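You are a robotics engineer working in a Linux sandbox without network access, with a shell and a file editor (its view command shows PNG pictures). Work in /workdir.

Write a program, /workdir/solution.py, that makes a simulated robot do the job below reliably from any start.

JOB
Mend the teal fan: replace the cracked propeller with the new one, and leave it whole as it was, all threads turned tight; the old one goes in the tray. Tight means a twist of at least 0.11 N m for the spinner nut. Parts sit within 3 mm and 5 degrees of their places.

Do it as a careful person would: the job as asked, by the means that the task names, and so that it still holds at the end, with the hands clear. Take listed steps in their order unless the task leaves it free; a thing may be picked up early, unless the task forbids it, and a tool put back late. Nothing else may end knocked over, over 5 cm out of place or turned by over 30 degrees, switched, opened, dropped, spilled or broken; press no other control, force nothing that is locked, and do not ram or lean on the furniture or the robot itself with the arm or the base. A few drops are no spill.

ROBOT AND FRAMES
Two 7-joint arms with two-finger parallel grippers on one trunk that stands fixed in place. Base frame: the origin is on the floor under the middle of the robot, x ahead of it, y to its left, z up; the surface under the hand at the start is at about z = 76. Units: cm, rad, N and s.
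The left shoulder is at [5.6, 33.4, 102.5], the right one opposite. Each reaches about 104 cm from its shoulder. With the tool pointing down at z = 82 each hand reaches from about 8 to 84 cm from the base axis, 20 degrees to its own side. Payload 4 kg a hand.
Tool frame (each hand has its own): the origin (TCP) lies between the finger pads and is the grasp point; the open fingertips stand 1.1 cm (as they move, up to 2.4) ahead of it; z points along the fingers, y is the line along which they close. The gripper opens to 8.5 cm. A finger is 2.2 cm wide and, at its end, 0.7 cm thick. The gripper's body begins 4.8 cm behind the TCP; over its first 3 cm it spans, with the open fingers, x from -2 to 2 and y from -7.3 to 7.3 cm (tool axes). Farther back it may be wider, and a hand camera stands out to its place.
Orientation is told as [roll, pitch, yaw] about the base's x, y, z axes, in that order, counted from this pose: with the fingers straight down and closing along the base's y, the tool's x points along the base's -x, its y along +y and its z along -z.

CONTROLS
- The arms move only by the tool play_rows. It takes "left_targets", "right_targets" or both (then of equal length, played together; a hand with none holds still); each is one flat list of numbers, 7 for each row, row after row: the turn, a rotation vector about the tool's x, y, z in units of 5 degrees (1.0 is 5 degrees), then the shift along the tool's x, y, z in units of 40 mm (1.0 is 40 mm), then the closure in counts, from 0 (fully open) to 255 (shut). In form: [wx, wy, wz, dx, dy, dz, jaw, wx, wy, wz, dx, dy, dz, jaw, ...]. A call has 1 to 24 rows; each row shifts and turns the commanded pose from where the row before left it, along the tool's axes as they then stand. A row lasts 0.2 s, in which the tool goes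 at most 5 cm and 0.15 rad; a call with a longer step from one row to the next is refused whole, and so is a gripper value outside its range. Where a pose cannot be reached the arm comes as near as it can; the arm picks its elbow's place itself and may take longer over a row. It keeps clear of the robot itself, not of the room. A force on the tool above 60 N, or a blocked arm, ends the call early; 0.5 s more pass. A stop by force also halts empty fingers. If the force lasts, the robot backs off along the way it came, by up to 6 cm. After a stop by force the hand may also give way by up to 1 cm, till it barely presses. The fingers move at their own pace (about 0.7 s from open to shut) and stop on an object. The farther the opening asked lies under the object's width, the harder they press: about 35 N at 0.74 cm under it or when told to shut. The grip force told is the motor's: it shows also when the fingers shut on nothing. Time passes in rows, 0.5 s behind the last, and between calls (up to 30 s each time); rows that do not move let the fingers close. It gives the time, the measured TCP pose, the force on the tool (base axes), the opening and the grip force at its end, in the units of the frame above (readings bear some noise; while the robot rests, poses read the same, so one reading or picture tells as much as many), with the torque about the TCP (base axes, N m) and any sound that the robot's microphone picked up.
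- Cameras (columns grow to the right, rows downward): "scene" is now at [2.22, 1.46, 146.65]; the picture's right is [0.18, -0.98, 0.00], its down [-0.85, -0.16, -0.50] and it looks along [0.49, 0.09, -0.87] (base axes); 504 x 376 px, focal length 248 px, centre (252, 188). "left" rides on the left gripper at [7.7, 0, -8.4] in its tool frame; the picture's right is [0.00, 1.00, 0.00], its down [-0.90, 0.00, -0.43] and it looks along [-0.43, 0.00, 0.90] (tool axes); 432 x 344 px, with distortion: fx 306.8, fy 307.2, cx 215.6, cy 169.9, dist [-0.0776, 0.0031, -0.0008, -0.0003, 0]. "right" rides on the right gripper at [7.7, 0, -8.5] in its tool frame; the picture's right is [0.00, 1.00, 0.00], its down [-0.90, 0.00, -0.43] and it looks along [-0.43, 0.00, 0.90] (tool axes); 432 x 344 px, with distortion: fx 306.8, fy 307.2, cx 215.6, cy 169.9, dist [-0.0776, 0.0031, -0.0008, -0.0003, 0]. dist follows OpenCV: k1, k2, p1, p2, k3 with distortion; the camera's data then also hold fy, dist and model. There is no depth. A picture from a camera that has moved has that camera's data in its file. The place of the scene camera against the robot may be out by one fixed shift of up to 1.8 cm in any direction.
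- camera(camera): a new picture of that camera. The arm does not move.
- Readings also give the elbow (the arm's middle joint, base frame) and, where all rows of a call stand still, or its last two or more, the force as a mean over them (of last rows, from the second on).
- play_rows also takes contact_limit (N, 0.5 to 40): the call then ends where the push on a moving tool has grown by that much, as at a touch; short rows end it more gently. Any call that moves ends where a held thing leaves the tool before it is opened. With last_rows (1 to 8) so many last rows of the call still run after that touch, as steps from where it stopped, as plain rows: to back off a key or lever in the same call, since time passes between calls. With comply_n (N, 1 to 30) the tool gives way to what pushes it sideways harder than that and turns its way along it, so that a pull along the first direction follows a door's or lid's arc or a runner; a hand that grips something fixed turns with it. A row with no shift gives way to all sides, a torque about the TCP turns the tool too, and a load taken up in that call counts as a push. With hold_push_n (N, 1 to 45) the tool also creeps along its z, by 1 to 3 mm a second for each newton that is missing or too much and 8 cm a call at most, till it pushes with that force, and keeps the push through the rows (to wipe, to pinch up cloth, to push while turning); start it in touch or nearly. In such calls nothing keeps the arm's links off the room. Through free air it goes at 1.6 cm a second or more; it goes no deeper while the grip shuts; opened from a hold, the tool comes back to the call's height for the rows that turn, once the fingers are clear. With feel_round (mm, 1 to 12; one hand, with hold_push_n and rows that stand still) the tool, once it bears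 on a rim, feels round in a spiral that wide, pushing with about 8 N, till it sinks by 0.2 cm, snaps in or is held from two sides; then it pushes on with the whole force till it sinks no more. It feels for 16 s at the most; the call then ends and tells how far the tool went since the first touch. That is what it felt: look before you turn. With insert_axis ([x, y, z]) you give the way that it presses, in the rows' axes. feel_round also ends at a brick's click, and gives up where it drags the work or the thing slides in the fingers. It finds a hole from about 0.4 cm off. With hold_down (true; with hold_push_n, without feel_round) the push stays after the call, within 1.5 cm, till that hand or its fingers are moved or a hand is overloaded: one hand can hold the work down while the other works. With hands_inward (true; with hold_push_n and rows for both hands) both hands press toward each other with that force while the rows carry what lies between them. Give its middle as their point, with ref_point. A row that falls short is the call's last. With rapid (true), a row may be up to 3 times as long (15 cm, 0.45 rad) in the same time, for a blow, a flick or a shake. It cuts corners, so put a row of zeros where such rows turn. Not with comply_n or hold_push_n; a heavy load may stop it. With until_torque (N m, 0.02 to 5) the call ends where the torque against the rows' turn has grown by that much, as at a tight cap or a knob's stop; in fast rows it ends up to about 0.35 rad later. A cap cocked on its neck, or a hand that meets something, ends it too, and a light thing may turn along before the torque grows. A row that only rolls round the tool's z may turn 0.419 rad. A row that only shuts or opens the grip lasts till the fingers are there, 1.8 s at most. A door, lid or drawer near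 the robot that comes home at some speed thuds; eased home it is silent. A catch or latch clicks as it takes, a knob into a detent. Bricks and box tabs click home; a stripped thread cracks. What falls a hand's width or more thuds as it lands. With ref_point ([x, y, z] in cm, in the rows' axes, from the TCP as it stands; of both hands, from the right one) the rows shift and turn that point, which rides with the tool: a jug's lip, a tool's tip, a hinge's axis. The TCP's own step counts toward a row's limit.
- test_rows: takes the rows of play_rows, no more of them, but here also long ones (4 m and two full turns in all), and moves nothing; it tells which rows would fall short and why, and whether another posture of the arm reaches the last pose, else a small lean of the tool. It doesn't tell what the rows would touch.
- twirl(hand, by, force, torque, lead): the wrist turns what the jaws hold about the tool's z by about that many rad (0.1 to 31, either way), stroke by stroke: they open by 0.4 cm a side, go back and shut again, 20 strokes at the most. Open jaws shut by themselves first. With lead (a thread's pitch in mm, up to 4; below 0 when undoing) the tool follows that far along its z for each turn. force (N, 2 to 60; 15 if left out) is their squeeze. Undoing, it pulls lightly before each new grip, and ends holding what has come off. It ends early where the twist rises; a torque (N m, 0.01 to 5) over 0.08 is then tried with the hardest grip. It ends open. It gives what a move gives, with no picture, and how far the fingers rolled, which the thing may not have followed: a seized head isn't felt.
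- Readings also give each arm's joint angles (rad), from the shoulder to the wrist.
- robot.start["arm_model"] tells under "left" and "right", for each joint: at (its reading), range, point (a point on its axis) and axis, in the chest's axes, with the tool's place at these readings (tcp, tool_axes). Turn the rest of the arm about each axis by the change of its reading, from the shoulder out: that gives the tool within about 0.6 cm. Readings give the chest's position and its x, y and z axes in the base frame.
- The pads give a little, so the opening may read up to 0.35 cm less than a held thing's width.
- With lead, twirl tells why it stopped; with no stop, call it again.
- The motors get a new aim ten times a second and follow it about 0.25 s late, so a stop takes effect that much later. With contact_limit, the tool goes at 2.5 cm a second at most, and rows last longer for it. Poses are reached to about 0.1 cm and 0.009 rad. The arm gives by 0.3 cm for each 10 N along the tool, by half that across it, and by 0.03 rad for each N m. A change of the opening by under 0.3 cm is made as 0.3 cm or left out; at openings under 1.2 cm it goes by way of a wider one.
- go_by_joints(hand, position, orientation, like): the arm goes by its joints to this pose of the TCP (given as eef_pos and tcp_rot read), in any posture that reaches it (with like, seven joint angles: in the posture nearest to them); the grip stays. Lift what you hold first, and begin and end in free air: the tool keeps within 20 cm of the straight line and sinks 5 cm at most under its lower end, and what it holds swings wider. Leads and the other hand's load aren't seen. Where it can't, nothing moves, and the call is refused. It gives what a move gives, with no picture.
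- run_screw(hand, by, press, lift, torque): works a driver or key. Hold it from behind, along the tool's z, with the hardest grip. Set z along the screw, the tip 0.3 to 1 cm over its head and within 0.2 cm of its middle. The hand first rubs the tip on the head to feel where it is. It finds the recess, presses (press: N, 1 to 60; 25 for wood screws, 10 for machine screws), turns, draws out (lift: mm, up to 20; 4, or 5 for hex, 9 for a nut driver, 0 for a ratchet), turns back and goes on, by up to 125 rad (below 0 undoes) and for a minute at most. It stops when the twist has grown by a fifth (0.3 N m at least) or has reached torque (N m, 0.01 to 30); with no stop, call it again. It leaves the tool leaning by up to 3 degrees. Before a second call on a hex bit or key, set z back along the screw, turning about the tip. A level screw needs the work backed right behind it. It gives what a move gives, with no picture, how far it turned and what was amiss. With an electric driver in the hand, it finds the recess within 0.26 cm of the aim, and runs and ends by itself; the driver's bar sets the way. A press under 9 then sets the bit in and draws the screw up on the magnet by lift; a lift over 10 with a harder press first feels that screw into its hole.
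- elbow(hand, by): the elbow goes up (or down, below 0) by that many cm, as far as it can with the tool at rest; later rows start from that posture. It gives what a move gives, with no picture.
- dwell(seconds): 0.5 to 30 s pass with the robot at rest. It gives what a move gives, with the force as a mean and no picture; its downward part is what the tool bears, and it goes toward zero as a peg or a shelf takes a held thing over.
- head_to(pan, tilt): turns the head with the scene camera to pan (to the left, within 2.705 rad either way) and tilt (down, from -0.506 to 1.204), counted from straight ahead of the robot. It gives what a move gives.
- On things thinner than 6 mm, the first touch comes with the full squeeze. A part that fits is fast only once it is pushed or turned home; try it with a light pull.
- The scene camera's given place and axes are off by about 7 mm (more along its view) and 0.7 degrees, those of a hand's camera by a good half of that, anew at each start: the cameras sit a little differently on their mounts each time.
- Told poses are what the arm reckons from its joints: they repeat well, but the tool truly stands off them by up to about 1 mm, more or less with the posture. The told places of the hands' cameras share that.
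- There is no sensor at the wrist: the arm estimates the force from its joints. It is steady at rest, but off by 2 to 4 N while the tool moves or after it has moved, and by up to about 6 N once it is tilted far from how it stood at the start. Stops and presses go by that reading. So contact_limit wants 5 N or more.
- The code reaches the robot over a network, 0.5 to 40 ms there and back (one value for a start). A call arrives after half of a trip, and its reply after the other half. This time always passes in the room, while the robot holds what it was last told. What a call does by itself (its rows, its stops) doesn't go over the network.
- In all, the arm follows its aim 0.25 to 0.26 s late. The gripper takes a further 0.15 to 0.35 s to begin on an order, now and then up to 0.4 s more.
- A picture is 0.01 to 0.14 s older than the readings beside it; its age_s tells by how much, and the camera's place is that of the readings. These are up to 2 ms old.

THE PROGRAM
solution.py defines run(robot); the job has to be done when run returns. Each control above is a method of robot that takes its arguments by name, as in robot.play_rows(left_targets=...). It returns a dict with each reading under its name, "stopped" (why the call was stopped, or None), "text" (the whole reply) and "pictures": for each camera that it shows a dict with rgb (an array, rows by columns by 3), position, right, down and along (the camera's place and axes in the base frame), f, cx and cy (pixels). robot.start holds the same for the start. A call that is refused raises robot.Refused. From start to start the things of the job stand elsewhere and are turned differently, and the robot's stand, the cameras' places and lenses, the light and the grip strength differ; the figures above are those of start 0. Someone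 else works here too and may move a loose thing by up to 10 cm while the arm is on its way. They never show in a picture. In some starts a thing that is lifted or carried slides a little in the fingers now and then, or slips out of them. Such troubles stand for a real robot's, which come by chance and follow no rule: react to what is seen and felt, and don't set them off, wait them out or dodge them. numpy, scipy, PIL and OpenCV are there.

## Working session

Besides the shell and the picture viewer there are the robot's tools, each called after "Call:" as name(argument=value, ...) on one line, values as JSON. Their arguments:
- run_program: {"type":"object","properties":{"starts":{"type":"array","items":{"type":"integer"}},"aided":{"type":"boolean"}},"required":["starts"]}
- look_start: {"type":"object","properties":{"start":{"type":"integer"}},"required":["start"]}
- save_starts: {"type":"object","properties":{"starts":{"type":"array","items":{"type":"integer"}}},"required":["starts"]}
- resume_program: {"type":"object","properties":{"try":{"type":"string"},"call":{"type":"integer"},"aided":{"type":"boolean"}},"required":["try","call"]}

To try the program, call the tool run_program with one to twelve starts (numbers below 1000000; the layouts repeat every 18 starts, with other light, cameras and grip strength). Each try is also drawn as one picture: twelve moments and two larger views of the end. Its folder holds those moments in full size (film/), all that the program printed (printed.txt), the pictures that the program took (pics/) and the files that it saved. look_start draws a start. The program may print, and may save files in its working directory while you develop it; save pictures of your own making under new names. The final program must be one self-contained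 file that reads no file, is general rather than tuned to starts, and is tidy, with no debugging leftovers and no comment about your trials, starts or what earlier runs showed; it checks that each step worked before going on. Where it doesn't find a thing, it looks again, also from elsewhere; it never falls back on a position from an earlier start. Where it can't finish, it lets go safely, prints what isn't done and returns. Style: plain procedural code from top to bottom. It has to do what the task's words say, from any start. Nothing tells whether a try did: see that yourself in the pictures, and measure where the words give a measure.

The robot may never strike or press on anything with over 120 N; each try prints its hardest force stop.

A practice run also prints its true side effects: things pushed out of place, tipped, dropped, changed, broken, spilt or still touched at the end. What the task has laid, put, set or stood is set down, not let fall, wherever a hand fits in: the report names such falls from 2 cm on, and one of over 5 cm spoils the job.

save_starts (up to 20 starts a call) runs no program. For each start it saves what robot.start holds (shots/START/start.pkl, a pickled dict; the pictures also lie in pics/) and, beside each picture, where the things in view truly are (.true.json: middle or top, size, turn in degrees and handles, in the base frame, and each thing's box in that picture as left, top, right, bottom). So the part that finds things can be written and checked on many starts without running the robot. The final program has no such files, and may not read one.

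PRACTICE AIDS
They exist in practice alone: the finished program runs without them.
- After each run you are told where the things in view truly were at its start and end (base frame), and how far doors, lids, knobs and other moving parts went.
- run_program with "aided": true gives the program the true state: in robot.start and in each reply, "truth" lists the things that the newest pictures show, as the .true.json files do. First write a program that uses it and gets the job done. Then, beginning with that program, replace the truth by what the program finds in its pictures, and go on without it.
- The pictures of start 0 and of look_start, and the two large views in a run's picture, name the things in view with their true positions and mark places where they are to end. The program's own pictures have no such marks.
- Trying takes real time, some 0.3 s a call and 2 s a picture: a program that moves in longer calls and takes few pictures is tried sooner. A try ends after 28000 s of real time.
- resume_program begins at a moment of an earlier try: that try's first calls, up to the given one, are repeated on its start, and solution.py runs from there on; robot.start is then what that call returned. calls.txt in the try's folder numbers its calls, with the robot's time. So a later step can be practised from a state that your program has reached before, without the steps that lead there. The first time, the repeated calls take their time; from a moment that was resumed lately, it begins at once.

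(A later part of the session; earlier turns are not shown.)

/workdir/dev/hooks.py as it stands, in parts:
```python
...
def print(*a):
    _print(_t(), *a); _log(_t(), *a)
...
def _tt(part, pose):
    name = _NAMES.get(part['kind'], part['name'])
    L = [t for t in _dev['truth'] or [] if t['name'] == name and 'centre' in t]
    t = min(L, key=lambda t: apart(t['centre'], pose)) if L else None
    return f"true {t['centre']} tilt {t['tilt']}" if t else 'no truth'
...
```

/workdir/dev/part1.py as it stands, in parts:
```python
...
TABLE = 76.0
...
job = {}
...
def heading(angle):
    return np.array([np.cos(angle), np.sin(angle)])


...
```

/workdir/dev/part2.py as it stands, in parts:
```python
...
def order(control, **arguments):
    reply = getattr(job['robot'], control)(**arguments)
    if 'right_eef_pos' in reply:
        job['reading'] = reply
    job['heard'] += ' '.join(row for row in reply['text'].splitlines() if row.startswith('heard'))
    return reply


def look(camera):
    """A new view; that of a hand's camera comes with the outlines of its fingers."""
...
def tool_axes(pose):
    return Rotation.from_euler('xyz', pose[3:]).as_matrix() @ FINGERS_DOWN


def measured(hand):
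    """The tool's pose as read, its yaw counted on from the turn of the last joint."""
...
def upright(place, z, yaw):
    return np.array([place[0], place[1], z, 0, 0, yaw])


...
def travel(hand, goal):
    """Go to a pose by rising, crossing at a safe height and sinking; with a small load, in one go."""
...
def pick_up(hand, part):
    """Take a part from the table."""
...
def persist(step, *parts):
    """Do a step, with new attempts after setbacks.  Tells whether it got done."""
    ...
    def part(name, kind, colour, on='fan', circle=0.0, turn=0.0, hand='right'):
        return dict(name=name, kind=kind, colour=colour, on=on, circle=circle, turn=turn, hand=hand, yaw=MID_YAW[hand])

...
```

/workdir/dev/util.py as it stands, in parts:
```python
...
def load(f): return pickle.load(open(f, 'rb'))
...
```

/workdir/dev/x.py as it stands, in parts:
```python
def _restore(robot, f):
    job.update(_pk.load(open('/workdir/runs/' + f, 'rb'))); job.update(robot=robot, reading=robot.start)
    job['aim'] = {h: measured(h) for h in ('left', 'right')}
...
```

```bash
cd /workdir/dev; sed -n 420,984p part2.py
```

```text
    room = np.minimum(job['room'], distance(job['fan']) - 16.5)
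    for other in job['parts']:
        taken = other['pose'] if other['on'] == 'table' else other.get('parking')
        if other is not part and taken is not None:
            room = np.minimum(room, distance(taken) - KINDS[other['kind']]['radius'])
    if radius > 5:
        merit = np.minimum(room - radius, 1.5) + 0.04 * distance(job['fan'])
    else:
        merit = np.minimum(room - radius, 4.2) - 0.06 * distance(place_on_fan(part))
    merit -= np.maximum(max(berth(part) + 1.5, from_fan) - distance(job['fan']), 0)
    for place in job['blocked']:
        merit -= 2 * (distance(place) < 4)
    reach = distance(SHOULDER['right'])
    merit[(reach < 30) | (reach > (58 if radius > 5 else 62))] = -np.inf
    best = np.unravel_index(merit.argmax(), merit.shape)
    if room[best] < (0.8 * radius if radius > 5 else 3.5):
        raise Setback(f"there is no room on the table for the {part['name']}")
    return places[best]


def search_places(part):
    """Poses round which to look for a loose part: on the fan if it was lost there, then all over the bench."""
    last, fan = part['pose'], job['fan']
    if apart(last, fan) < 16:
        yield from [upright(fan, TABLE + KINDS[part['kind']]['lands'], last[5])] * 2
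    shifts = [(x, y) for x in (0, 15, -15) for y in (0, 20, -20, 40, -40)]
    for shift in sorted(shifts, key=np.linalg.norm):
        yield upright(last[:2] + shift, TABLE, last[5])
    if part['kind'] == 'hub':
        yield upright(sight(part['name'], part['colour'], BLADES, TABLE + 1.2, THIRD), TABLE, last[5])


def within_reach(hand, place):
    return ceiling(hand, place) > OVER_FAN - 3 and apart(place, SHOULDER[hand]) > 22 and place[0] < job['back']


def locate(part):
    """The rough pose of a loose part, wherever it lies and however, from two sides."""
    hand = part['hand']
    for count, place in enumerate(search_places(part)):
        if not within_reach(hand, place):
            continue
        on_fan = place[2] > TABLE + 8
        view = hover(hand, place, OVER_FAN + 8 * on_fan, MID_YAW[hand] + (-1) ** count * 0.9)
        for rough in likely_poses(view, part, place, 14 if on_fan else 22):
            if within_reach(hand, rough):
                views = [hover(hand, rough, OVER_FAN + 4 * on_fan, MID_YAW[hand] + turn) for turn in (-1.1, 1.1)]
                levels = [raised(rough, rise) for rise in np.arange(-3 if on_fan else 0, 3.1, 0.3)]
                pose, score = max((patch_of(views, part, level, 3) for level in levels), key=lambda seen: seen[1])
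                if score > 0.42:
                    return pose
    raise Setback(f"the {part['name']} isn't to be found")


def find_tray(colour):
    for _ in range(3):
        view = hover('left', job['tray'][:2] - (0, 7), OVER_FAN + 4, np.pi / 2)
        pose, score = match([view], colour, TRAY, job['tray'], TABLE + 3.4, 14, 0.25, np.arange(30) * np.pi / 60)
        if score < 0.55:
            pose = sight('tray', colour, TRAY, TABLE + 3, np.pi / 2)
        moved, job['tray'] = apart(pose, job['tray']), pose
        if score >= 0.55 and moved < 4:
            return
    raise Setback("the tray isn't where it was")


# ---------------------------------------------------------------- handling parts

def held_pose(hand):
    """The pose of the held part, going by the hand."""
    part, tool = job['held'][hand], measured(hand)
    turn = tool_axes(tool) @ part['turn_in_hand']
    yaw, pitch, roll = Rotation.from_matrix(turn).as_euler('zyx')
    return np.array([*(tool[:3] + tool_axes(tool) @ part['place_in_hand']), roll, pitch, yaw])


def note_hold(hand, part, pose):
    """Note that the hand holds the part, and how, given the part's present pose."""
    tool = measured(hand)
    part['place_in_hand'] = tool_axes(tool).T @ (pose - tool)[:3]
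    part['turn_in_hand'] = tool_axes(tool).T @ Rotation.from_euler('zyx', pose[:2:-1]).as_matrix()
    part['on'], part['grip width'], job['held'][hand] = 'hand', job['reading'][hand + '_width'], part


def tool_for(hand, pose, yaw):
    """The tool's pose, near the given yaw, that brings the held part upright to a pose."""
    part = job['held'][hand]
    axes = Rotation.from_euler('z', pose[5]).as_matrix() @ part['turn_in_hand'].T
    angles = Rotation.from_matrix(axes @ FINGERS_DOWN).as_euler('xyz')
    period = {'dome': 2 * np.pi, 'hub': THIRD}.get(part['kind'])
    turn = nearest(angles[2], yaw, period) - angles[2] if period else yaw - angles[2]
    axes = Rotation.from_euler('z', turn).as_matrix() @ axes
    return np.r_[pose[:3] - axes @ part['place_in_hand'], angles + [0, 0, turn]]


def look_in_hand(hand, carried=True):
    """See how the held part lies in the fingers; gives the picture and whether the hold is still good."""
    part, view, expected = job['held'][hand], look(hand), held_pose(hand)
    kind = KINDS[part['kind']]
    if part['kind'] == 'dome':
        pose = fit([view], DOME_RING, expected, [0.2, 0.2, 0.3, 0.02, 0.02, 0], (2.5, 1.5, 1.0))[0]
        pose, score = fit_guard([view], DOME, EYELETS, pose, [0.04, 0.04, 0.04, 0.005, 0.005])
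        good = max(np.linalg.norm((pose - expected)[:3]), POST_CIRCLE * abs(pose[5] - expected[5])) < 1.0
    else:
        pose = facing(view, expected)
        if carried:
            poses = np.array([raised(pose, -sunk) for sunk in (0, *np.arange(0.25, 1.3, 0.05))])
            pose = poses[support([view], kind['outline'], poses, 1.0).argmax()]
        pose = scan([view], kind['outline'], pose, 0.8, 0.05, 1.0)
        pose, score = fit([view], kind['outline'], pose, [0.03, 0.03, 0, 0, 0, 0], (1.0, 0.7))
        pose[5] = expected[5]
        good = apart(pose, expected) < 0.2 and measured(hand)[2] - pose[2] < kind['grip'] + 0.9
    if score < 0.8 * kind['plain']:
        return view, False
    note_hold(hand, part, pose)
    return view, good


def reach_for(hand, part, yaw):
    """Bring the open fingers down round a part, watching that it stays where it is."""
    kind = KINDS[part['kind']]
    set_jaw(hand, kind['gape'])
    for _ in range(4):
        pose = part['pose']
        rise = 4.5 if kind['radius'] < 5 or part['on'] == 'fan' else 10
        view = hover(hand, pose, pose[2] + kind['grip'] + rise, yaw)
        seen = pin_down(view, part, pose) if part['on'] == 'fan' else spot(view, part, pose, 8)
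        if seen is None or part['on'] != 'fan' and apart(seen, job['fan']) < berth(part):
            return False
        part['pose'] = seen
        if apart(seen, pose) < 0.8:
            break
    grasp = upright(part['pose'], part['pose'][2] + kind['grip'], yaw)
    move(hand, raised(grasp, 4.0), 2.0)
    if feel(hand, grasp[2] - job['aim'][hand][2], 9, 0.45):
        raise Setback(f"the fingers met something on their way down to the {part['name']}")
    return True


def grip(hand, part):
    kind = KINDS[part['kind']]
    width = set_jaw(hand, 0)
    if abs(width - kind['width']) > 0.3:
        set_jaw(hand, kind['gape'])
        raise Setback(f"the fingers didn't close on the {part['name']}")
    note_hold(hand, part, part['pose'])
    look_in_hand(hand, carried=False)


def pick_up(hand, part):
    """Take a part from the table."""
    wanted = nearest(part['pose'][5] + np.pi, -np.pi) if part['kind'] == 'dome' else part['yaw']
    yaw = clear_yaw(hand, part['pose'], wanted, THIRD if part['kind'] == 'dome' else np.pi / 8)
    try:
        if not reach_for(hand, part, yaw):
            raise Setback(f"the {part['name']} isn't where it was")
        grip(hand, part)
    except Setback:
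        part['on'] = 'lost'
        raise


def open_and_rise(hand):
    """Open the fingers a little if they are shut, and draw the hand straight up."""
    if job['jaw'][hand] == 255:
        set_jaw(hand, job['reading'][hand + '_width'] + 2.4)
    move(hand, raised(job['aim'][hand], 5), 1.5)


def let_go(hand, on):
    part = job['held'][hand]
    part['pose'], part['on'], job['held'][hand] = held_pose(hand) * [1, 1, 1, 0, 0, 1], on, None
    open_and_rise(hand)


def lower_to(hand, place, z, yaw):
    """Carry the held part to a place and lower it till it meets something."""
    goal = tool_for(hand, upright(place, z, held_pose(hand)[5] + yaw - measured(hand)[5]), yaw)
    travel(hand, raised(goal, 4.5))
    if not feel(hand, -3.0, 8, 0.5):
        feel(hand, -2.6, 6)


def set_down(hand, place, z, on):
    """Stand the held part on a level surface, let go, and check that it stands there."""
    part = job['held'][hand]
    lower_to(hand, place, z, clear_yaw(hand, place, part['yaw'], np.pi / 8))
    if held_pose(hand)[2] > z + 1.2 and len(job['blocked']) < 4:
        job['blocked'].append(place)
        raise Setback(f"the {part['name']} met something before it stood")
    let_go(hand, on)
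    part['pose'][2] = z
    view = look(hand)
    pose = pin_down(view, part, part['pose'])
    if pose is None or part['kind'] in LIES and lie_of([view], part, pose)[0] != 'upright':
        part['on'] = 'lost'
        raise Setback(f"the {part['name']} doesn't stand where it was set down")
    part['pose'] = pose


def park(part):
    """Set the part in the right hand down on a free place, minding where the new propeller lies by now."""
    new, place = job['new'], free_place(part)
    if new['on'] == 'table':
        view = hover('right', place, OVER_FAN, clear_yaw('right', place, part['yaw'], np.pi / 8))
        seen = spot(view, new, new['pose'], 11)
        if seen is not None and apart(seen, new['pose']) > 2:
            new['pose'] = seen
            place = free_place(part)
    part['parking'] = place
    set_down('right', place, TABLE, 'table')


def fetch(part, yaws):
    """Take a part however it lies, leaning away from the fan if it is close by, and lay it on a roomy place."""
    hand, kind, pose = part['hand'], KINDS[part['kind']], part['pose']
    on_fan, distance = pose[2] > TABLE + 8, apart(pose, job['fan'])
    inwards = np.r_[(job['fan'] - pose)[:2] / distance, 0]
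    way_in = 0 if on_fan else max(berth(part) - distance, 0)
    lean = 0 if on_fan else np.clip((19 - distance) / 9, 0, 0.7)
    set_jaw(hand, kind['gape'] - 0.6 * (part['kind'] == 'nut'))
    for yaw in yaws:
        grasp = np.r_[pose[:3] + kind['grip'] * UP - 1.5 * np.tan(lean) * inwards, 0, -lean, yaw]
        travel(hand, raised(grasp, 4.5) - np.r_[way_in * inwards, 0, 0, 0])
        if way_in and feel(hand, way_in, 6, 0.4, inwards):
            feel(hand, -way_in, 20, 0.4, inwards)
            continue
        feel(hand, -4.5 - 0.3 * on_fan, 6, 0.3)
        if measured(hand)[2] < grasp[2] + 0.9 and set_jaw(hand, 0) > 0.6 * kind['width']:
            break
        set_jaw(hand, kind['gape'])
        feel(hand, 4.5, 20, 0.5)
        feel(hand, -way_in, 20, 0.4, inwards)
    else:
        raise Setback(f"the fingers can't get at the {part['name']}")
    note_hold(hand, part, raised(pose, measured(hand)[2] - grasp[2]))
    if feel(hand, 6 if on_fan else 1.5, 12, 0.3) or feel(hand, -way_in, 12, 0.4, inwards):
        let_go(hand, 'lost')
        raise Setback(f"the {part['name']} is caught")
    place = job['tray'] if hand == 'left' else free_place(part, 30)
    lower_to(hand, place, TABLE, SIDE[hand] * (np.pi / 2 - bearing(hand, place)))
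    let_go(hand, 'lost')


def tip_over(part):
    """Give the small part under the right hand a quarter turn: take it leaning one way, leave it leaning the other."""
    yaw = job['aim']['right'][5]
    grasp = np.array([*part['pose'][:2] + 1.2 * heading(yaw), TABLE + 2.65, 0, 0.79, yaw])
    set_jaw('right', KINDS[part['kind']]['gape'])
    move('right', raised(grasp, 3), 1.5)
    feel('right', -3, 6, 0.3)
    set_jaw('right', 0)
    move('right', grasp + [0, 0, 1.5, 0, -1.31, 0], 0.5, [raised(grasp, 1.5)])
    feel('right', -1.8, 6)
    open_and_rise('right')


def find(part):
    """Find a lost part, and see to it that it stands upright: on its seat, or on the table clear of the fan."""
    hand, kind, seat = part['hand'], KINDS[part['kind']], place_on_fan(part, 'rests')
    if apart(part['pose'], seat) < 3:
        pose = pin_down(hover(hand, seat, seat[2] + kind['grip'] + 4.5, part['yaw']), part, seat)
        if pose is not None and apart(pose, seat) < 0.5:
            part['pose'], part['on'] = pose, 'fan'
            return
    for _ in range(7):
        pose, lie = locate(part), None
        inwards = np.arctan2(*(job['fan'] - pose)[1::-1])
        on_fan, beside = pose[2] > TABLE + 8, apart(pose, job['fan']) < berth(part)
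        if pose[2] < TABLE + 1.3 and not beside:
            pose, lie = look_closely(part, upright(pose, TABLE, pose[5]))
        part['pose'] = pose
        if lie == 'upright':
            part['on'] = 'table'
            return
        if beside and not on_fan:
            fetch(part, [clear_yaw(hand, pose, inwards, 2 * np.pi)])
        elif lie == 'on its side':
            fetch(part, [clear_yaw(hand, pose, nearest(pose[5], MID_YAW[hand]), np.pi)])
        else:
            fetch(part, [clear_yaw(hand, pose, nearest(inwards + turn, MID_YAW[hand], np.pi), np.pi)
                         for turn in (0, np.pi / 2, np.pi / 4)])
        if lie:
            tip_over(part)
    raise Setback(f"the {part['name']} can't be stood upright")


def look_closely(part, guess):
    """The exact pose of a part on the table and how it lies, if that is plain."""
    hand = part['hand']
    yaw = clear_yaw(hand, guess, MID_YAW[hand], np.pi / 8)
    if part['kind'] not in LIES:
        pose = pin_down(hover(hand, guess, TABLE + 16, yaw), part, guess)
        return (guess, None) if pose is None else (pose, 'upright')
    views = [hover(hand, guess, TABLE + 8, clear_yaw(hand, guess, yaw + turn, np.pi / 8)) for turn in (-0.4, 0.4)]
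    return lie_of(views, part, guess)[::-1]


def reach_on_fan(hand, part):
    """Bring the open fingers round a part that sits on the fan, measuring the fan again if it isn't there."""
    for _ in range(2):
        part['pose'] = np.r_[place_on_fan(part)[:2], part['pose'][2], place_on_fan(part)[3:]]
        if reach_for(hand, part, part['yaw']):
            return
        measure_fan(hand)
    raise Setback(f"the {part['name']} couldn't be made out on the fan")


def lift_off(hand, part):
    """Draw the held part straight up off its post or shaft; if it is fast, put it back and let go."""
    rise, bearing = TABLE + KINDS[part['kind']]['meets'] + 1.0 - held_pose(hand)[2], job['reading'][hand + '_wrist_force'][2]
    start = job['aim'][hand]
    if feel(hand, rise, 25, 0.15) or job['reading'][hand + '_wrist_force'][2] < bearing - 9:
        feel(hand, start[2] - job['aim'][hand][2], 25)
        let_go(hand, 'fan')
        raise Setback(f"the {part['name']} doesn't come off")


def lower_onto(part, goal):
    """Thread the held part onto its post or shaft, trying round about if it comes to rest on the tip."""
    kind = KINDS[part['kind']]
    fall = kind['meets'] - kind['rests']
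    for shift in SEARCH:
        over = tool_for('right', goal + [*shift, fall + 0.6, 0, 0, 0], part['yaw'])
        move('right', over, 1.0)
        for force in (6, 12):
            feel('right', goal[2] - 0.9 - held_pose('right')[2], force)
            if held_pose('right')[2] < goal[2] + min(0.6, fall / 2):
                return
        move('right', raised(job['aim']['right'], over[2] - job['aim']['right'][2]), 0.4)
        if not look_in_hand('right')[1]:
            break
    raise Setback(f"the {part['name']} doesn't go on")


def find_post(view, place):
    """The exact place of the post that stands in an eyelet of the dome."""
    eyelet = scan([view], EYELET, upright(place, FAN_Z, 0), 0.8, 0.05, 1.0)
    eyelet, score = fit([view], EYELET, eyelet, [0.03, 0.03, 0, 0, 0, 0], (1.0, 0.7))
    if score < 0.55:
        raise Setback("the post isn't where it was")
    post = scan([view], POST, facing(view, upright(eyelet, TABLE + KINDS['clip']['meets'], 0)), 0.15, 0.03, 0.7)
    return (post[:2] + eyelet[:2]) / 2


def fan_in_place(view):
    pose = scan([view], CAGE, job['fan'], 1.5, 0.1, 1.0)
    return apart(pose, job['fan']) < 0.4 and support([view], CAGE, pose)[0] > 0.17


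def fit_on_fan(part):
    """Fetch a part and lower it onto its place on the fan."""
    measure_fan('right')
    pick_up('right', part)
    travel('right', tool_for('right', raised(place_on_fan(part, 'meets'), 2.0), part['yaw']))
    view, good = look_in_hand('right')
    if not good:
        raise Setback(f"the {part['name']} has slid in the fingers")
    goal = place_on_fan(part, 'rests')
    if part['kind'] == 'clip':
        goal[:2] = find_post(view, goal)
    elif not fan_in_place(view):
        raise Setback("the fan isn't where it was")
    lower_onto(part, goal)
    part['pose'], part['on'], job['held']['right'] = goal, 'fan', None


def sits_right(part, views):
    """Tell whether a part sits at its place and proper height on the fan."""
    home = place_on_fan(part)
    if part['kind'] == 'dome':
        pose, score = fit(views, DOME_RING, home, [0.1, 0.1, 0.3, 0.02, 0.02, 0])
        error = abs(pose[2] - home[2]) + POST_CIRCLE * np.hypot(*pose[3:5])
    else:
        pose, score = fit(views, KINDS[part['kind']]['outline'][:32], home, [0.1, 0.1, 0.3, 0, 0, 0])
        error = np.linalg.norm((pose - home)[:3])
    part['pose'] = np.r_[pose[:3], home[3:]]
    return score > 0.8 * KINDS[part['kind']]['plain'] and error < 0.45


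# ---------------------------------------------------------------- the steps of the job

def get_bearings():
    withdraw()
    job['fan'] = sight_fan()
    job['tray'] = sight('tray', 'red', TRAY, TABLE + 3, np.pi / 2)
    rough = sight('new propeller', 'blue', BLADES, TABLE + 1.2, THIRD)
    job['new']['pose'] = upright(rough, TABLE, rough[5])
    stand_aside('right')
    calibrate('left')
    stand_aside('left')
    calibrate('right')
    survey_table()
    for part in job['parts']:
        if part['on'] == 'fan':
            part['pose'] = place_on_fan(part)
    find(job['new'])
    for clip in job['clips']:
        clip['yaw'] = nearest(job['fan'][5] + clip['turn'], -2.2, np.pi)
    job['dome']['yaw'] = job['fan'][5] - np.pi
    for part in (job['dome'], job['nut']):
        part['parking'] = free_place(part)


def take_off(part):
    """Pull a clip or the dome off the fan and set it on the table."""
    if part['on'] == 'fan':
        reach_on_fan('right', part)
        grip('right', part)
        lift_off('right', part)
        park(part)


def unscrew(nut):
    if nut['on'] == 'fan':
        measure_fan('right')
        reach_on_fan('right', nut)
        if not any('come off' in twirl(nut, -7.4, 0.5)[1] for _ in range(8)):
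            raise Setback("the spinner nut doesn't come off its thread")
        note_hold('right', nut, upright(nut['pose'], job['aim']['right'][2] - KINDS['nut']['grip'], 0))
        lift_off('right', nut)
        park(nut)


def scrap(old):
    """Take the cracked propeller off the shaft and lay it in the tray."""
    stand_aside('right')
    find_tray('red' if old['on'] == 'fan' else 'red or yellow')
    if old['on'] == 'fan':
        measure_fan('left')
        reach_on_fan('left', old)
        job['new']['turn'] = old['pose'][5] - job['fan'][5]
        grip('left', old)
        lift_off('left', old)
    elif old['on'] != 'tray':
        pick_up('left', old)
    if old['on'] == 'hand':
        set_down('left', job['tray'], TABLE + 0.4, 'tray')
    find_tray('red or yellow')
    if apart(old['pose'], job['tray']) > 2.5:
        old['on'] = 'lost'
        raise Setback("the cracked propeller doesn't lie in the tray")
    stand_aside('left')


def put_on(part):
    """Set the new propeller or the dome on the fan."""
    if part['on'] != 'fan':
        fit_on_fan(part)
        open_and_rise('right')
    before = job['fan']
    views = measure_fan('right')
    off_posts = part['kind'] == 'dome' and apart(before, job['fan']) + POST_CIRCLE * abs(before[5] - job['fan'][5]) > 0.8
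    if off_posts or not sits_right(part, views):
        take_off(part)
        raise Setback(f"the {part['name']} didn't sit right")


def screw_on(nut):
    if nut['on'] != 'fan':
        fit_on_fan(nut)
    else:
        reach_on_fan('right', nut)
    for _ in range(10):
        rolled, why = twirl(nut, 7.4, TIGHT)
        if 'torque' in why and rolled < 0.5:
            break
    else:
        raise Setback("the spinner nut doesn't get tight")
    open_and_rise('right')
    if not sits_right(nut, measure_fan('right')):
        unscrew(nut)
        raise Setback("the spinner nut didn't sit right")


def click_on(clip):
    if clip['on'] != 'fan':
        job['heard'] = ''
        fit_on_fan(clip)
    elif 'snap' not in job['heard']:
        reach_on_fan('right', clip)
        set_jaw('right', 0)
    for push in (20, 24, 29):
        if 'snap' not in job['heard']:
            feel('right', -2.9, push)
    open_and_rise('right')
    if 'snap' not in job['heard']:
        raise Setback(f"the {clip['name']} doesn't click home")


def inspect():
    if not sits_right(job['dome'], measure_fan('right')):
        raise Setback("the dome doesn't sit right")


def recover():
    """After a setback: draw the hands straight up, and set down what they hold."""
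    for hand in ('right', 'left'):
        part = job['held'][hand]
        if part and apart(held_pose(hand), job['fan']) < 15 and held_pose(hand)[2] < OVER_FAN - 8.5:
            lift_off(hand, part)
        if part and hand == 'left':
            set_down(hand, job['tray'], TABLE + 0.4, 'tray')
        elif part:
            park(part)
        elif job['aim'][hand][2] < OVER_FAN - 3:
            open_and_rise(hand)


def persist(step, *parts):
    """Do a step, with new attempts after setbacks.  Tells whether it got done."""
    for attempt in range(10):
        try:
            if attempt:
                recover()
            for part in parts:
                if part['on'] == 'lost':
                    find(part)
            step(*parts)
            return True
        except (Setback, job['robot'].Refused) as trouble:
            print(f'Setback: {trouble}')
    return False


def withdraw():
    for hand in ('right', 'left'):
        stand_aside(hand)


def run(robot):
    def part(name, kind, colour, on='fan', circle=0.0, turn=0.0, hand='right'):
        return dict(name=name, kind=kind, colour=colour, on=on, circle=circle, turn=turn, hand=hand, yaw=MID_YAW[hand])

    clips = [part(f'{which} clip', 'clip', 'dark', circle=POST_CIRCLE, turn=turn)
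             for which, turn in (('far', 0.0), ('right', -THIRD), ('left', THIRD))]
    dome, nut = part('dome', 'dome', 'teal'), part('spinner nut', 'nut', 'pale')
    old = part('cracked propeller', 'hub', 'yellow', hand='left')
    new = part('new propeller', 'hub', 'blue', on='lost')
    job.update(robot=robot, reading=robot.start, heard='', parts=[*clips, dome, nut, old, new], clips=clips, dome=dome,
               nut=nut, new=new, fan=upright((45, 0), FAN_Z, 0), held={'left': None, 'right': None}, blocked=[],
               jaw={'left': 0.0, 'right': 0.0}, mount={name: np.zeros(6) for name in ('scene', 'left', 'right')})
    job['aim'] = {hand: measured(hand) for hand in ('left', 'right')}

    steps = [('find the fan, the new propeller and the tray', get_bearings)]
    steps += [(f"pull off the {clip['name']}", take_off, clip) for clip in clips]
    steps += [('lift off the dome', take_off, dome), ('unscrew the spinner nut', unscrew, nut),
              ('lay the cracked propeller in the tray', scrap, old), ('fit the new propeller', put_on, new),
              ('tighten the spinner nut', screw_on, nut), ('put the dome back', put_on, dome)]
    steps += [(f"click on the {clip['name']}", click_on, clip) for clip in clips]
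    steps += [('check the closed fan', inspect)]
    undone = []
    while steps:
        task, step, *parts = steps.pop(0)
        if not persist(step, *parts):
            persist(recover)
            mislaid = any(part['on'] == 'lost' and part['kind'] in LIES for part in parts)
            if not mislaid or step in (screw_on, click_on):
                undone.append(task)
            if not mislaid or step is screw_on:
                break
    persist(withdraw)
    undone += [step[0] for step in steps]
    print('Not done: ' + '; '.join(undone) if undone else 'The fan is mended.')
```

```bash
cd /workdir/dev; for f in hooks.py restore.py t23.py x5.py x6.py build.sh pl.py util.py; do echo "=== $f"; cat $f; done; ls ../runs
```

```text
=== hooks.py


# ======== development hooks
import pickle as _pk, sys as _sys, time as _time
np.set_printoptions(precision=2, suppress=True, linewidth=220)
_dev = dict(n=0, truth=None, calls=0, last='')
_NAMES = {'clip': 'push-on clip', 'nut': 'spinner nut', 'dome': 'wire dome'}
def _log(*a):
    with open('log.txt', 'a') as f: _print(*a, file=f)
import builtins as _b
_print = _b.print
def print(*a):
    _print(_t(), *a); _log(_t(), *a)
def _t(): return f"[{job['reading']['t']:.0f}s #{_dev['calls']}]"
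def _true(part, near):
    name = _NAMES.get(part['kind'], part['name'])
    L = [t for t in _dev['truth'] or [] if t['name'] == name and 'centre' in t]
    if not L: return None
    t = min(L, key=lambda t: apart(t['centre'], near)); c = np.array(t['centre'][:2]); a = np.radians(t['yaw'])
    if part['kind'] == 'dome': a += np.pi / 2; c = c - 0.97 * heading(a)
    if part['kind'] == 'hub': c = c - level_turn(a) @ [0.97, 0.05]
    return np.array([*c, t['foot_top_z'][0], t['tilt'], 0, a])
def _err(part, pose):
    t = _true(part, pose)
    if t is None: return f'pose {pose[:3]} (no truth)'
    yaw = np.degrees(nearest(pose[5] - t[5], 0, THIRD)) if part['kind'] in ('dome', 'hub') else 0
    return f'pose {pose[:3]} err {(pose - t)[:3]} yawerr {yaw:.1f} tilt {t[3]:.0f}'
def _fan():
    L = [t for t in _dev['truth'] or [] if t['name'] == 'teal fan']
    if not L: return f"fan {job['fan']}"
    a = np.radians(L[0]['yaw'] + 90); c = np.array(L[0]['centre'][:2]) - 0.97 * heading(a)
    return f"fan {job['fan'][:2]} {np.degrees(job['fan'][5]):.2f} err {job['fan'][:2] - c} {np.degrees(job['fan'][5] - a):.1f} tilt {L[0]['tilt']}"
_order = order
def order(control, **k):
    r = _order(control, **k); _dev['calls'] += 1
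    if r.get('truth'): _dev['truth'] = r['truth']
    keys = ('t:', 'left_', 'right_', 'chest', 'head pan', 'right joints', 'left joints', 'stops so')
    extra = [l[:170] for l in r['text'].split('\n') if l and not l.startswith(keys)] if control != 'camera' else []
    if extra:
        h = k.get('hand') or ('left' if 'left_targets' in k else 'right')
        txt = ' | '.join(extra).replace('the force on the tool changed by as much as was asked; the commanded pose now lies on the row\'s line, as far along as the tool got', 'touch')
        _log('   ', _t(), control, h, r.get(h + '_eef_pos'), r.get(h + '_tcp_rot'), 'w', r.get(h + '_width'), 'F', r.get(h + '_wrist_force'), txt, 'STOP=' + str(r['stopped'])[:40] if control == 'twirl' else '')
    return r
_look = look
def look(camera):
    v = _look(camera); _dev['n'] += 1
    f = _sys._getframe(1); tag = f.f_code.co_name
    if tag in ('hover', 'glance', 'glances'): tag = f.f_back.f_code.co_name
    if tag.startswith('<'): tag = 'measure_fan'
    _dev['last'] = f"{_dev['n']:03d}_{camera}_{tag}"
    _pk.dump({'pic': v['picture'], 'mount': job['mount'][camera], 'fingers': v.get('fingers'), 'r': {k: x for k, x in job['reading'].items() if k not in ('pictures', 'truth', 'arm_model')}, 'truth': _dev['truth'], 'fan': job['fan'], 'call': _dev['calls']}, open(_dev['last'] + '.pkl', 'wb'))
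    return v
_fit = fit
def fit(*a, **k):
    p, s = _fit(*a, **k); _dev['score'] = round(float(s), 2); return p, s
def _wrap(name, after):
    f = globals()[name]
    def g(*a, **k):
        try: out = f(*a, **k)
        except Setback:
            _log('   ', _t(), name, 'RAISED', _dev['last'], 'score', _dev.get('score')); raise
        _log('   ', _t(), name, after(out, *a)); return out
    globals()[name] = g
_wrap('pin_down', lambda o, v, p, g: f"{p['name']} {_dev['last']} score {_dev['score']} " + ('NONE ' + _err(p, g) if o is None else _err(p, o)))
_wrap('look_in_hand', lambda o, h: f"{_dev['last']} score {_dev['score']} good {o[1]} in hand {job['held'][h]['place_in_hand']} " + _err(job['held'][h], held_pose(h)))
_wrap('calibrate', lambda o, h: f"{h} {job['mount'][h][:3]} {np.degrees(job['mount'][h][3:])} score {_dev['score']} " + _fan())
_wrap('measure_fan', lambda o, h: f"{h} {_dev['last']} score {_dev['score']} " + _fan())
_wrap('free_place', lambda o, p, *a: f"{p['name']} {o}")
_wrap('find_tray', lambda o, c: f"{job['tray']} true {[t['centre'] for t in _dev['truth'] or [] if t['name'] == 'tray' and 'centre' in t]}")
_wrap('lower_onto', lambda o, p, g: f"{p['name']} off {(held_pose('right') - g)[:3]}")
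_wrap('find_post', lambda o, v, p: f"{o} from model {o - p[:2]} score {_dev['score']}")
_wrap('sits_right', lambda o, p, v: f"{o} {p['name']} score {_dev['score']} off {(p['pose'] - place_on_fan(p))[:3]} " + _err(p, p['pose']))
_persist = persist
def persist(step, *parts):
    _log(_t(), 'STEP', step.__name__, [p['name'] for p in parts])
    _pk.dump({k: v for k, v in job.items() if k not in ('robot', 'reading')}, open(f"job_{_dev['calls']}.state", 'wb'))
    return _persist(step, *parts)
def _tt(part, pose):
    name = _NAMES.get(part['kind'], part['name'])
    L = [t for t in _dev['truth'] or [] if t['name'] == name and 'centre' in t]
    t = min(L, key=lambda t: apart(t['centre'], pose)) if L else None
    return f"true {t['centre']} tilt {t['tilt']}" if t else 'no truth'
_patch_of = patch_of
def patch_of(views, part, *a):
    p, s = _patch_of(views, part, *a)
    if len(views) == 2: _dev['tri'] = max(_dev.get('tri', 0) if _dev.get('trin') == _dev['n'] else 0, round(float(s), 2)); _dev['trin'] = _dev['n']
    return p, s
_wrap('locate', lambda o, p: f"{p['name']} {_dev['last']} {o[:3]} tri {_dev.get('tri')} " + _tt(p, o))
_wrap('look_closely', lambda o, p, g: f"{p['name']} {_dev['last']} {o} " + _tt(p, o[0]))
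_wrap('fetch', lambda o, p, y: f"{p['name']} {p['pose'][:3]}")
_wrap('tip_over', lambda o, p: '')
=== restore.py

def _restore(robot, f):
    job.update(_pk.load(open('/workdir/runs/' + f, 'rb'))); job.update(robot=robot, reading=robot.start)
    job['aim'] = {h: measured(h) for h in ('left', 'right')}
def _tr(part, near):
    name = _NAMES.get(part['kind'], part['name'])
    L = [t for t in _dev['truth'] or [] if t['name'] == name and 'centre' in t]
    return min(L, key=lambda t: apart(t['centre'], near)) if L else None
=== t23.py
from util import *
import re
def setup(D,state):
    job.update(load(state)); job['fan']=D['fan']
def V(f):
    D=load(f); v=make_view(D['pic'],D['mount']); v['fingers']=D['fingers']; return D,v
for run,state,idx in (('026','job_102',0),('027','job_164',4)):
    F=sorted(glob.glob(f'../runs/{run}_start8/*_right__drops.pkl')); i=0
    while i<len(F):
        D,v=V(F[i]); setup(D,f'../runs/022_start8/{state}.state'); part=job['parts'][idx]
        for p in job['clips']: p['on']='lost'
        g=upright(job['fan'],TABLE+KINDS[part['kind']]['lands'],0); ref=[]; c=[]
        for _ in range(3):
            p,s=patch_of([v],part,g,14,ref); ref.append(p); c.append((p[:2]-job['fan'][:2],round(s,2)))
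        if i+2<len(F) and apart(load(F[i+1])['r']['right_eef_pos'],job['fan'])>1:
            D2,v1=V(F[i+1]); v2=V(F[i+2])[1]; t=min([t for t in D2['truth'] if t['name'][-3:]==part['name'][-3:]],key=lambda t:apart(t['centre'],D2['r']['right_eef_pos']))
            on=t['centre'][2]>85; r=upright(t['centre'],g[2] if on else TABLE,0)
            t0=time.time(); p,s=max((patch_of([v1,v2],part,raised(r,z),3) for z in np.arange(-3 if on else 0,3.1,.3)),key=lambda x:x[1])
            print(c,'true',np.array(t['centre'][:2])-job['fan'][:2],t['tilt'],'tri err',p[:3]-t['centre'],round(s,2),round(time.time()-t0,1)); i+=3
        else: print(c); i+=1
out=[]
for d in sorted(glob.glob('../runs/024_start*')):
    for l in open(d+'/log.txt'):
        m=re.search(r'pin_down (\w+ (clip)) (\d\d\d_\S+) score (\S+) pose \[(.*?)\]',l)
        if not m or 'find' in l: continue
        pose=np.array(m.group(5).split(),float); D,v=V(f'{d}/{m.group(3)}.pkl')
        if pose[2]<80: out.append(match([v],'dark',disc(.95),pose,77.4,1,.15)[1])
print(np.sort(out))
=== x5.py

def _fetch(part, c, place):
    kind = KINDS[part['kind']]
    set_jaw('right', kind['gape'])
    r = apart(c, job['fan']); inward = np.arctan2(*(job['fan'][:2] - c[:2])[::-1])
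    yaw = nearest(inward, -2.4, np.pi)
    half = {'clip': 0.9, 'nut': 1.3}[part['kind']]
    grasp = upright(c, c[2] - half + kind['grip'], yaw)
    if c[2] < 80 and r < 19 or c[2] < 70: print('SKIP', r); return False
    travel('right', raised(grasp, 5)); look('right')
    t = feel('right', -5, 6, 0.3); z = measured('right')[2] - grasp[2]
    if t: move('right', raised(job['aim']['right'], 0.2))
    w = set_jaw('right', 0); print('FETCH', t, z, w, job['reading']['right_wrist_force'])
    if w < 1: set_jaw('right', 4); move('right', raised(job['aim']['right'], 5)); return False
    job['held']['right'] = None
    move('right', raised(job['aim']['right'], 3), 1.0)
    return True
def _drops(part, n, level, seed):
    rng = np.random.default_rng(seed); fan = job['fan']
    for k in range(n):
        a = rng.uniform(-2.6, -0.5); r = rng.uniform(3, 9); d = heading(a) * (1 if k % 3 else -1)
        end = fan[:2] + r * heading(a)
        travel('right', upright(end - 7 * d, OVER_FAN + 2, -2.4)); move('right', raised(job['aim']['right'], level - OVER_FAN - 2))
        v = tool_axes(job['aim']['right']).T @ [*d, 0] * 3.5 / 4
        order('play_rows', right_targets=[0,0,0,*v,100] * 3 + [0,0,0,0,0,0,100] * 8)
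        job['jaw']['right'] = 100.; job['aim']['right'] = measured('right')
        hover('right', fan, OVER_FAN + 6, -2.4); look('scene')
        L = [t for t in _dev['truth'] if t['name'] == _NAMES[part['kind']]]
        if not L: print('GONE'); return
        t = min(L, key=lambda t: apart(t['centre'], fan)); c = np.array(t['centre'])
        print('DROP', part['name'], 'aimed r', r, 'r', apart(c, fan), c[2], t['tilt'])
        if apart(c, fan) < 40 and c[2] > 70:
            for yaw in (-3.5, -1.3): hover('right', c + rng.normal(0, 0.7, 3), OVER_FAN + (3 if c[2] > 93 else 0), yaw)
        if c[2] < 70 or not _fetch(part, c, None): return
def run(robot):
    _restore(robot, '022_start8/job_102.state')
    for k, clip in enumerate(job['clips']):
        try:
            pick_up('right', clip); job['held']['right'] = None
            _drops(clip, 4, 101.5, k)
            if job['jaw']['right'] == 255:
                travel('right', upright(clip['pose'], 80, -2.4)); feel('right', -2, 6); open_and_rise('right')
        except Setback as e: print(e)
    set_jaw('right', 0)
    for lean in (-0.7, -0.95):
        travel('right', upright((42, -56), 88, -2.1)); move('right', job['aim']['right'] + [0,0,0,0,lean,0])
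        print('LEAN', lean, feel('right', -10, 6, 0.3), measured('right')); move('right', raised(job['aim']['right'], 6))
=== x6.py

def run(robot):
    _restore(robot, '022_start8/job_164.state')
    nut = job['parts'][4]
    try:
        pick_up('right', nut); job['held']['right'] = None
        _drops(nut, 8, 99.1, 5)
    except Setback as e: print(e)
=== build.sh
#!/bin/bash
cd /workdir/dev && cat part1.py part2.py > main.py && python3 -c "import main" && if [ "$1" = final ]; then cp main.py ../solution.py; else cat main.py hooks.py $1 > ../solution.py; fi
=== pl.py
import re
def rep(s,a,b):
    assert s.count(a)==1,(s.count(a),a); return s.replace(a,b)
def fn(s,name,new):
    a=s.index('def %s('%name); b=re.search(r'\n\n\n',s[a:]); b=a+b.start()+1 if b else len(s)
    return s[:a]+new.strip('\n')+'\n'+s[b:]
def drop(s,name):
    a=s.index('def %s('%name); b=a+re.search(r'\n\n\n',s[a:]).end()
    return s[:a]+s[b:]
=== util.py
import pickle, json, time, glob, sys
from main import *
import main
def load(f): return pickle.load(open(f, 'rb'))
def axis(truth, names=('teal fan', 'wire dome')):
    f = [t for n in names for t in truth if t['name'] == n][0]; a = np.radians(f['yaw'] + 90)
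    return np.array(f['centre'][:2]) - 0.97 * heading(a), a
def hubof(truth, name):
    f = [t for t in truth if t['name'] == name][0]; a = np.radians(f['yaw'])
    return np.array(f['centre'][:2]) - level_turn(a) @ [0.97, 0.05], a
def draw(view, outline, pose, k=3, box=None):
    im = cv2.resize(view['picture']['rgb'].astype(np.uint8)[..., ::-1].copy(), None, fx=k, fy=k, interpolation=cv2.INTER_CUBIC)
    P = outline[:, :3] @ Rotation.from_euler('zyx', pose[:2:-1]).as_matrix().T + pose[:3]
    uv = project(view, P)[0]
    for u in uv: cv2.circle(im, (int(((u[0] + .5) * k - .5) * 16), int(((u[1] + .5) * k - .5) * 16)), 18, (0, 0, 255), -1, cv2.LINE_AA, 4)
    if box:
        c = ((uv.mean(0) + .5) * k).astype(int); im = cv2.copyMakeBorder(im, box, box, box, box, 0)[c[1]:c[1] + 2 * box, c[0]:c[0] + 2 * box]
    return im
np.set_printoptions(precision=2, suppress=True, linewidth=200)
002_start0
003_start0
004_start0
005_start0
006_start0
007_start0
008_start0
009_start0
010_start0
011_start0
012_start0
013_start1
013_start13
013_start17
013_start4
013_start7
013_start9
014_start0
015_start0
016_start0
017_start0
017_start10
017_start15
017_start5
018_start5
019_start5
020_start1
020_start11
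020_start12
020_start13
020_start14
020_start2
020_start3
020_start4
020_start6
020_start7
020_start8
020_start9
021_start1
021_start6
021_start7
022_start11
022_start13
022_start16
022_start17
022_start23
022_start28
022_start33
022_start36
022_start38
022_start6
022_start7
022_start8
023_start8
024_start11
024_start12
024_start17
024_start33
024_start38
024_start41
024_start42
024_start43
024_start44
024_start45
024_start46
024_start7
025_start8
026_start8
027_start8
```

```bash
cd /workdir/dev; python3 - <<'E'
s=open('t23.py').read()
s=s.replace("job.update(load(state)); job['fan']=D['fan']","job.update(load(state)); job['fan']=D['fan']\n    for c in job['clips']: c['colour']='dark'")
open('t23.py','w').write(s)
s=open('restore.py').read()
s=s.replace("    job['aim'] =","    for c in job['clips']: c['colour'] = 'dark'\n    job.setdefault('nut', job['parts'][4]); job.setdefault('blocked', [])\n    job['aim'] =")
open('restore.py','w').write(s)
E
./build.sh; python3 t23.py; nproc
```

```text
[(array([ 2.5 , -7.55]), np.float32(0.56)), (array([-0.8 ,  2.35]), np.float64(0.54)), (array([2.2 , 0.85]), np.float64(0.49))] true [ 2.39 -7.23] 4 tri err [-0.15  0.   -1.1 ] 0.67 0.6
[(array([ 0.7 , -5.45]), np.float32(0.55)), (array([-0.5 ,  2.35]), np.float64(0.53)), (array([-7.55, -1.25]), np.float64(0.45))] true [ 0.69 -5.53] 4 tri err [ 0.   0.  -0.9] 0.72 0.6
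[(array([ 4.3 , -4.85]), np.float32(0.58)), (array([-0.65,  2.35]), np.float64(0.53)), (array([-6.8 , 12.55]), np.float64(0.46))] true [ 4.39 -4.83] 176 tri err [ 0.    0.15 -1.1 ] 0.6 0.6
[(array([-0.8 ,  2.35]), np.float32(0.55)), (array([2.35, 0.7 ]), np.float64(0.48)), (array([-6.5 , 12.85]), np.float64(0.42))] true [ 29.39 -17.73] 82 tri err [-0.15  0.   -0.9 ] 0.61 0.3
[(array([-0.65,  2.35]), np.float32(0.51)), (array([-6.8, 12.4]), np.float64(0.45)), (array([2.2 , 1.15]), np.float64(0.45))] true [ 17.39 -22.13] 82 tri err [-0.3  0.  -0.9] 0.67 0.3
[(array([-1.1 ,  2.35]), np.float32(0.53)), (array([-6.8, 12.7]), np.float64(0.49)), (array([2.35, 0.7 ]), np.float64(0.49))] true [-37.61   2.67] 84 tri err [-3.   -1.95  4.1 ] 0.07 0.5
[(array([-5.45, -4.7 ]), np.float32(0.0)), (array([-5.3 , -9.65]), np.float64(0.0)), (array([-5.6 , -1.85]), np.float64(0.0))]
[(array([-14., -14.]), np.float32(0.0)), (array([-14. , -11.9]), np.float64(0.0)), (array([-14. ,  -9.8]), np.float64(0.0))]
[(array([-1.8, -5. ]), np.float64(0.68)), (array([-8.2, -9.6]), np.float64(0.65)), (array([ 6. , -3.6]), np.float64(0.63))] true [ 6.31 -3.85] 176 tri err [-0.2  0.  -0.6] 0.68 0.9
[0.62 0.68 0.68 0.74 0.76 0.76 0.77 0.77 0.77 0.77 0.78 0.79 0.79 0.79 0.79 0.79 0.8  0.8  0.8  0.8  0.8  0.81 0.81 0.81 0.81 0.81 0.82 0.82 0.82 0.84 0.84 0.84 0.84 0.84 0.84 0.84 0.84 0.85 0.85
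 0.85 0.85 0.86 0.86 0.86 0.86 0.86 0.86 0.86 0.86 0.87 0.87 0.87 0.87 0.87 0.88 0.88 0.88 0.88 0.88 0.88 0.89 0.9  0.9  0.9 ]
2
```

```bash
cd /workdir/dev; cat > x7.py <<'E'

def _drop(part, start, d, level):
    pick_up('right', part)
    travel('right', upright(start, level, -2.4))
    v = tool_axes(job['aim']['right']).T @ [*d, 0] * 3.5 / 4
    order('play_rows', right_targets=[0,0,0,*v,100] * 3 + [0,0,0,0,0,0,100] * 3)
    job['jaw']['right'] = 100.; job['aim']['right'] = measured('right')
    part['pose'] = upright(measured('right'), TABLE, 0); part['on'] = 'lost'; job['held']['right'] = None
    look('scene'); print('DROPPED', part['name'], _tt(part, part['pose']), 'fan', job['fan'][:2])
def _none(p): pass
def _trial(part, start, d, level):
    try: _drop(part, start, d, level)
    except Setback as e: print('drop failed', e); return
    print('RESULT', persist(_none, part), part['on'], part['pose'], _tt(part, part['pose']))
E
cat > x8.py <<'E'
def run(robot):
    _restore(robot, '022_start8/job_102.state'); fan = job['fan']; rng = np.random.default_rng(1)
    for k in range(5):
        clip = job['clips'][k % 3]
        if clip['on'] != 'table': continue
        a = rng.uniform(-2.6, -0.5); r = [5, 8, 14, 17, 4][k]; d = heading(a) * (1 if k % 2 else -1)
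        _trial(clip, fan[:2] + r * heading(a) - 7 * d, d, 101.5 if r < 12 else 98)
E
cat restore.py x7.py x8.py > x.py; ./build.sh x.py; grep -n "^ *10[0-3]\b" ../runs/022_start8/calls.txt | cut -c1-150
```

```text
100:100 184.9 s play_rows
101:101 186.7 s play_rows
102:102 186.7 s camera
103:103 188.1 s play_rows
```

Call:
resume_program(try="022_start8", call=102, aided=true)

```text
start 8: the program ran to its end; ended at 2365 s after 892 calls; force stops 0; side effects: none; picture: runs/028_start8/film.png
truly, at the start (base frame, cm): teal fan middle [40.6, -0.7, 84.8], turned -98.0 degrees; new propeller middle [40.5, -31.7, 77.5], turned -122.0 degrees; wire dome middle [40.6, -0.7, 94.5], turned -98.0 degrees; spinner nut middle [39.7, -0.5, 93.4], turned -98.0 degrees; push-on clip middle [52.3, -2.2, 93.3], turned -98.0 degrees; push-on clip middle [34.8, 11.2, 93.3], turned -98.0 degrees; push-on clip middle [31.9, -10.6, 93.3], turned -98.0 degrees; cracked propeller middle [39.6, -1.5, 90.7], turned -98.0 degrees; tray top [37.0, 31.4, 76.4], turned -84.0 degrees; tray middle [37.0, 31.4, 77.7], turned -84.0 degrees
truly, at the end (base frame, cm): teal fan middle [40.6, -0.6, 84.8], turned -97.0 degrees; new propeller middle [40.5, -31.7, 77.5], turned -122.0 degrees; wire dome middle [40.6, -0.7, 94.5], turned -97.0 degrees; push-on clip middle [58.0, -24.4, 76.9], turned 0.0 degrees; push-on clip middle [56.5, -30.2, 76.9], turned -173.0 degrees; cracked propeller middle [39.5, -1.5, 90.7], turned -98.0 degrees; tray top [37.0, 31.4, 76.4], turned -84.0 degrees; red motor lead middle [75.5, -34.7, 83.2]; fan head middle [81.9, -35.4, 86.1], turned to 0.1 degrees (shut 0.0, open 35.0); test block lid middle [57.3, 40.0, 79.0], turned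 to -0.0 degrees (shut 0.0, open 100.0); fan rotor middle [90.8, -29.5, 92.5], turned to -0.0 degrees (shut 0.0, open 360.0); quick-connect test block middle [58.0, 40.0, 78.1], turned -90.0 degrees; tray middle [37.0, 31.4, 77.7], turned -84.0 degrees; new white capacitor middle [53.1, 63.7, 76.9], turned -70.0 degrees; wall fan middle [94.7, -53.0, 87.8], turned -59.0 degrees; new black capacitor middle [60.3, 66.9, 76.9], turned -20.0 degrees
truly, parts that move: test block lid turns from 0 (shut) to 100 (open) degrees: -0 at the start, -0 to -0 on the way, -0 at the end; meter test key slides from 0 (shut) to 2 (open) mm: -0 at the start, -0 to -0 on the way, -0 at the end; fan head turns from 0 (shut) to 35 (open) degrees: 0.1 at the start, 0.1 to 0.1 on the way, 0.1 at the end; fan rotor turns from 0 (shut) to 360 (open) degrees: -0 at the start, -0 to -0 on the way, -0 at the end
[216s #13] DROPPED far clip true [39.8, -9.0, 96.1] tilt 4 fan [39.61 -0.57]
[282s #41] RESULT True table [ 58.   -24.43  76.     0.     0.     2.32] true [58.1, -24.4, 76.9] tilt 0
[305s #53] DROPPED right clip true [44.7, -4.1, 96.2] tilt 4 fan [39.61 -0.57]
[383s #86] RESULT True table [ 56.04 -30.55  76.     0.     0.     1.77] true [56.1, -30.5, 76.9] tilt 0
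[406s #98] DROPPED left clip true [29.4, -11.8, 76.9] tilt 0 fan [39.61 -0.57]
[634s #188] Setback: the right hand fell short of [ 25. -16.  83.]
[788s #250] Setback: the fingers can't get at the left clip
[970s #322] Setback: the right hand fell short of [ 25. -17.  84.]
[1129s #386] Setback: the fingers can't get at the left clip
[1256s #438] Setback: the fingers can't get at the left clip
[1615s #581] Setback: the right hand fell short of [ 25. -17.  84.]
[1707s #619] Setback: the fingers can't get at the left clip
[1841s #674] Setback: the fingers can't get at the left clip
[2003s #739] Setback: the right hand fell short of [ 25. -17.  84.]
[2168s #805] Setback: the right hand fell short of [ 25. -17.  84.]
[2168s #805] RESULT False lost [ 29.31 -11.92  76.3    0.     0.     0.  ] true [29.4, -11.8, 76.9] tilt 0
[2190s #817] DROPPED far clip true [52.9, -9.9, 76.9] tilt 0 fan [39.61 -0.57]
[2267s #848] RESULT True table [ 57.96 -24.36  76.     0.     0.     2.31] true [58.0, -24.4, 76.9] tilt 0
[2287s #859] DROPPED right clip true [37.0, -7.6, 96.1] tilt 85 fan [39.61 -0.57]
[2366s #892] RESULT True table [ 56.75 -29.89  76.    -0.     0.     0.45] true [56.5, -30.2, 76.9] tilt 82
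```

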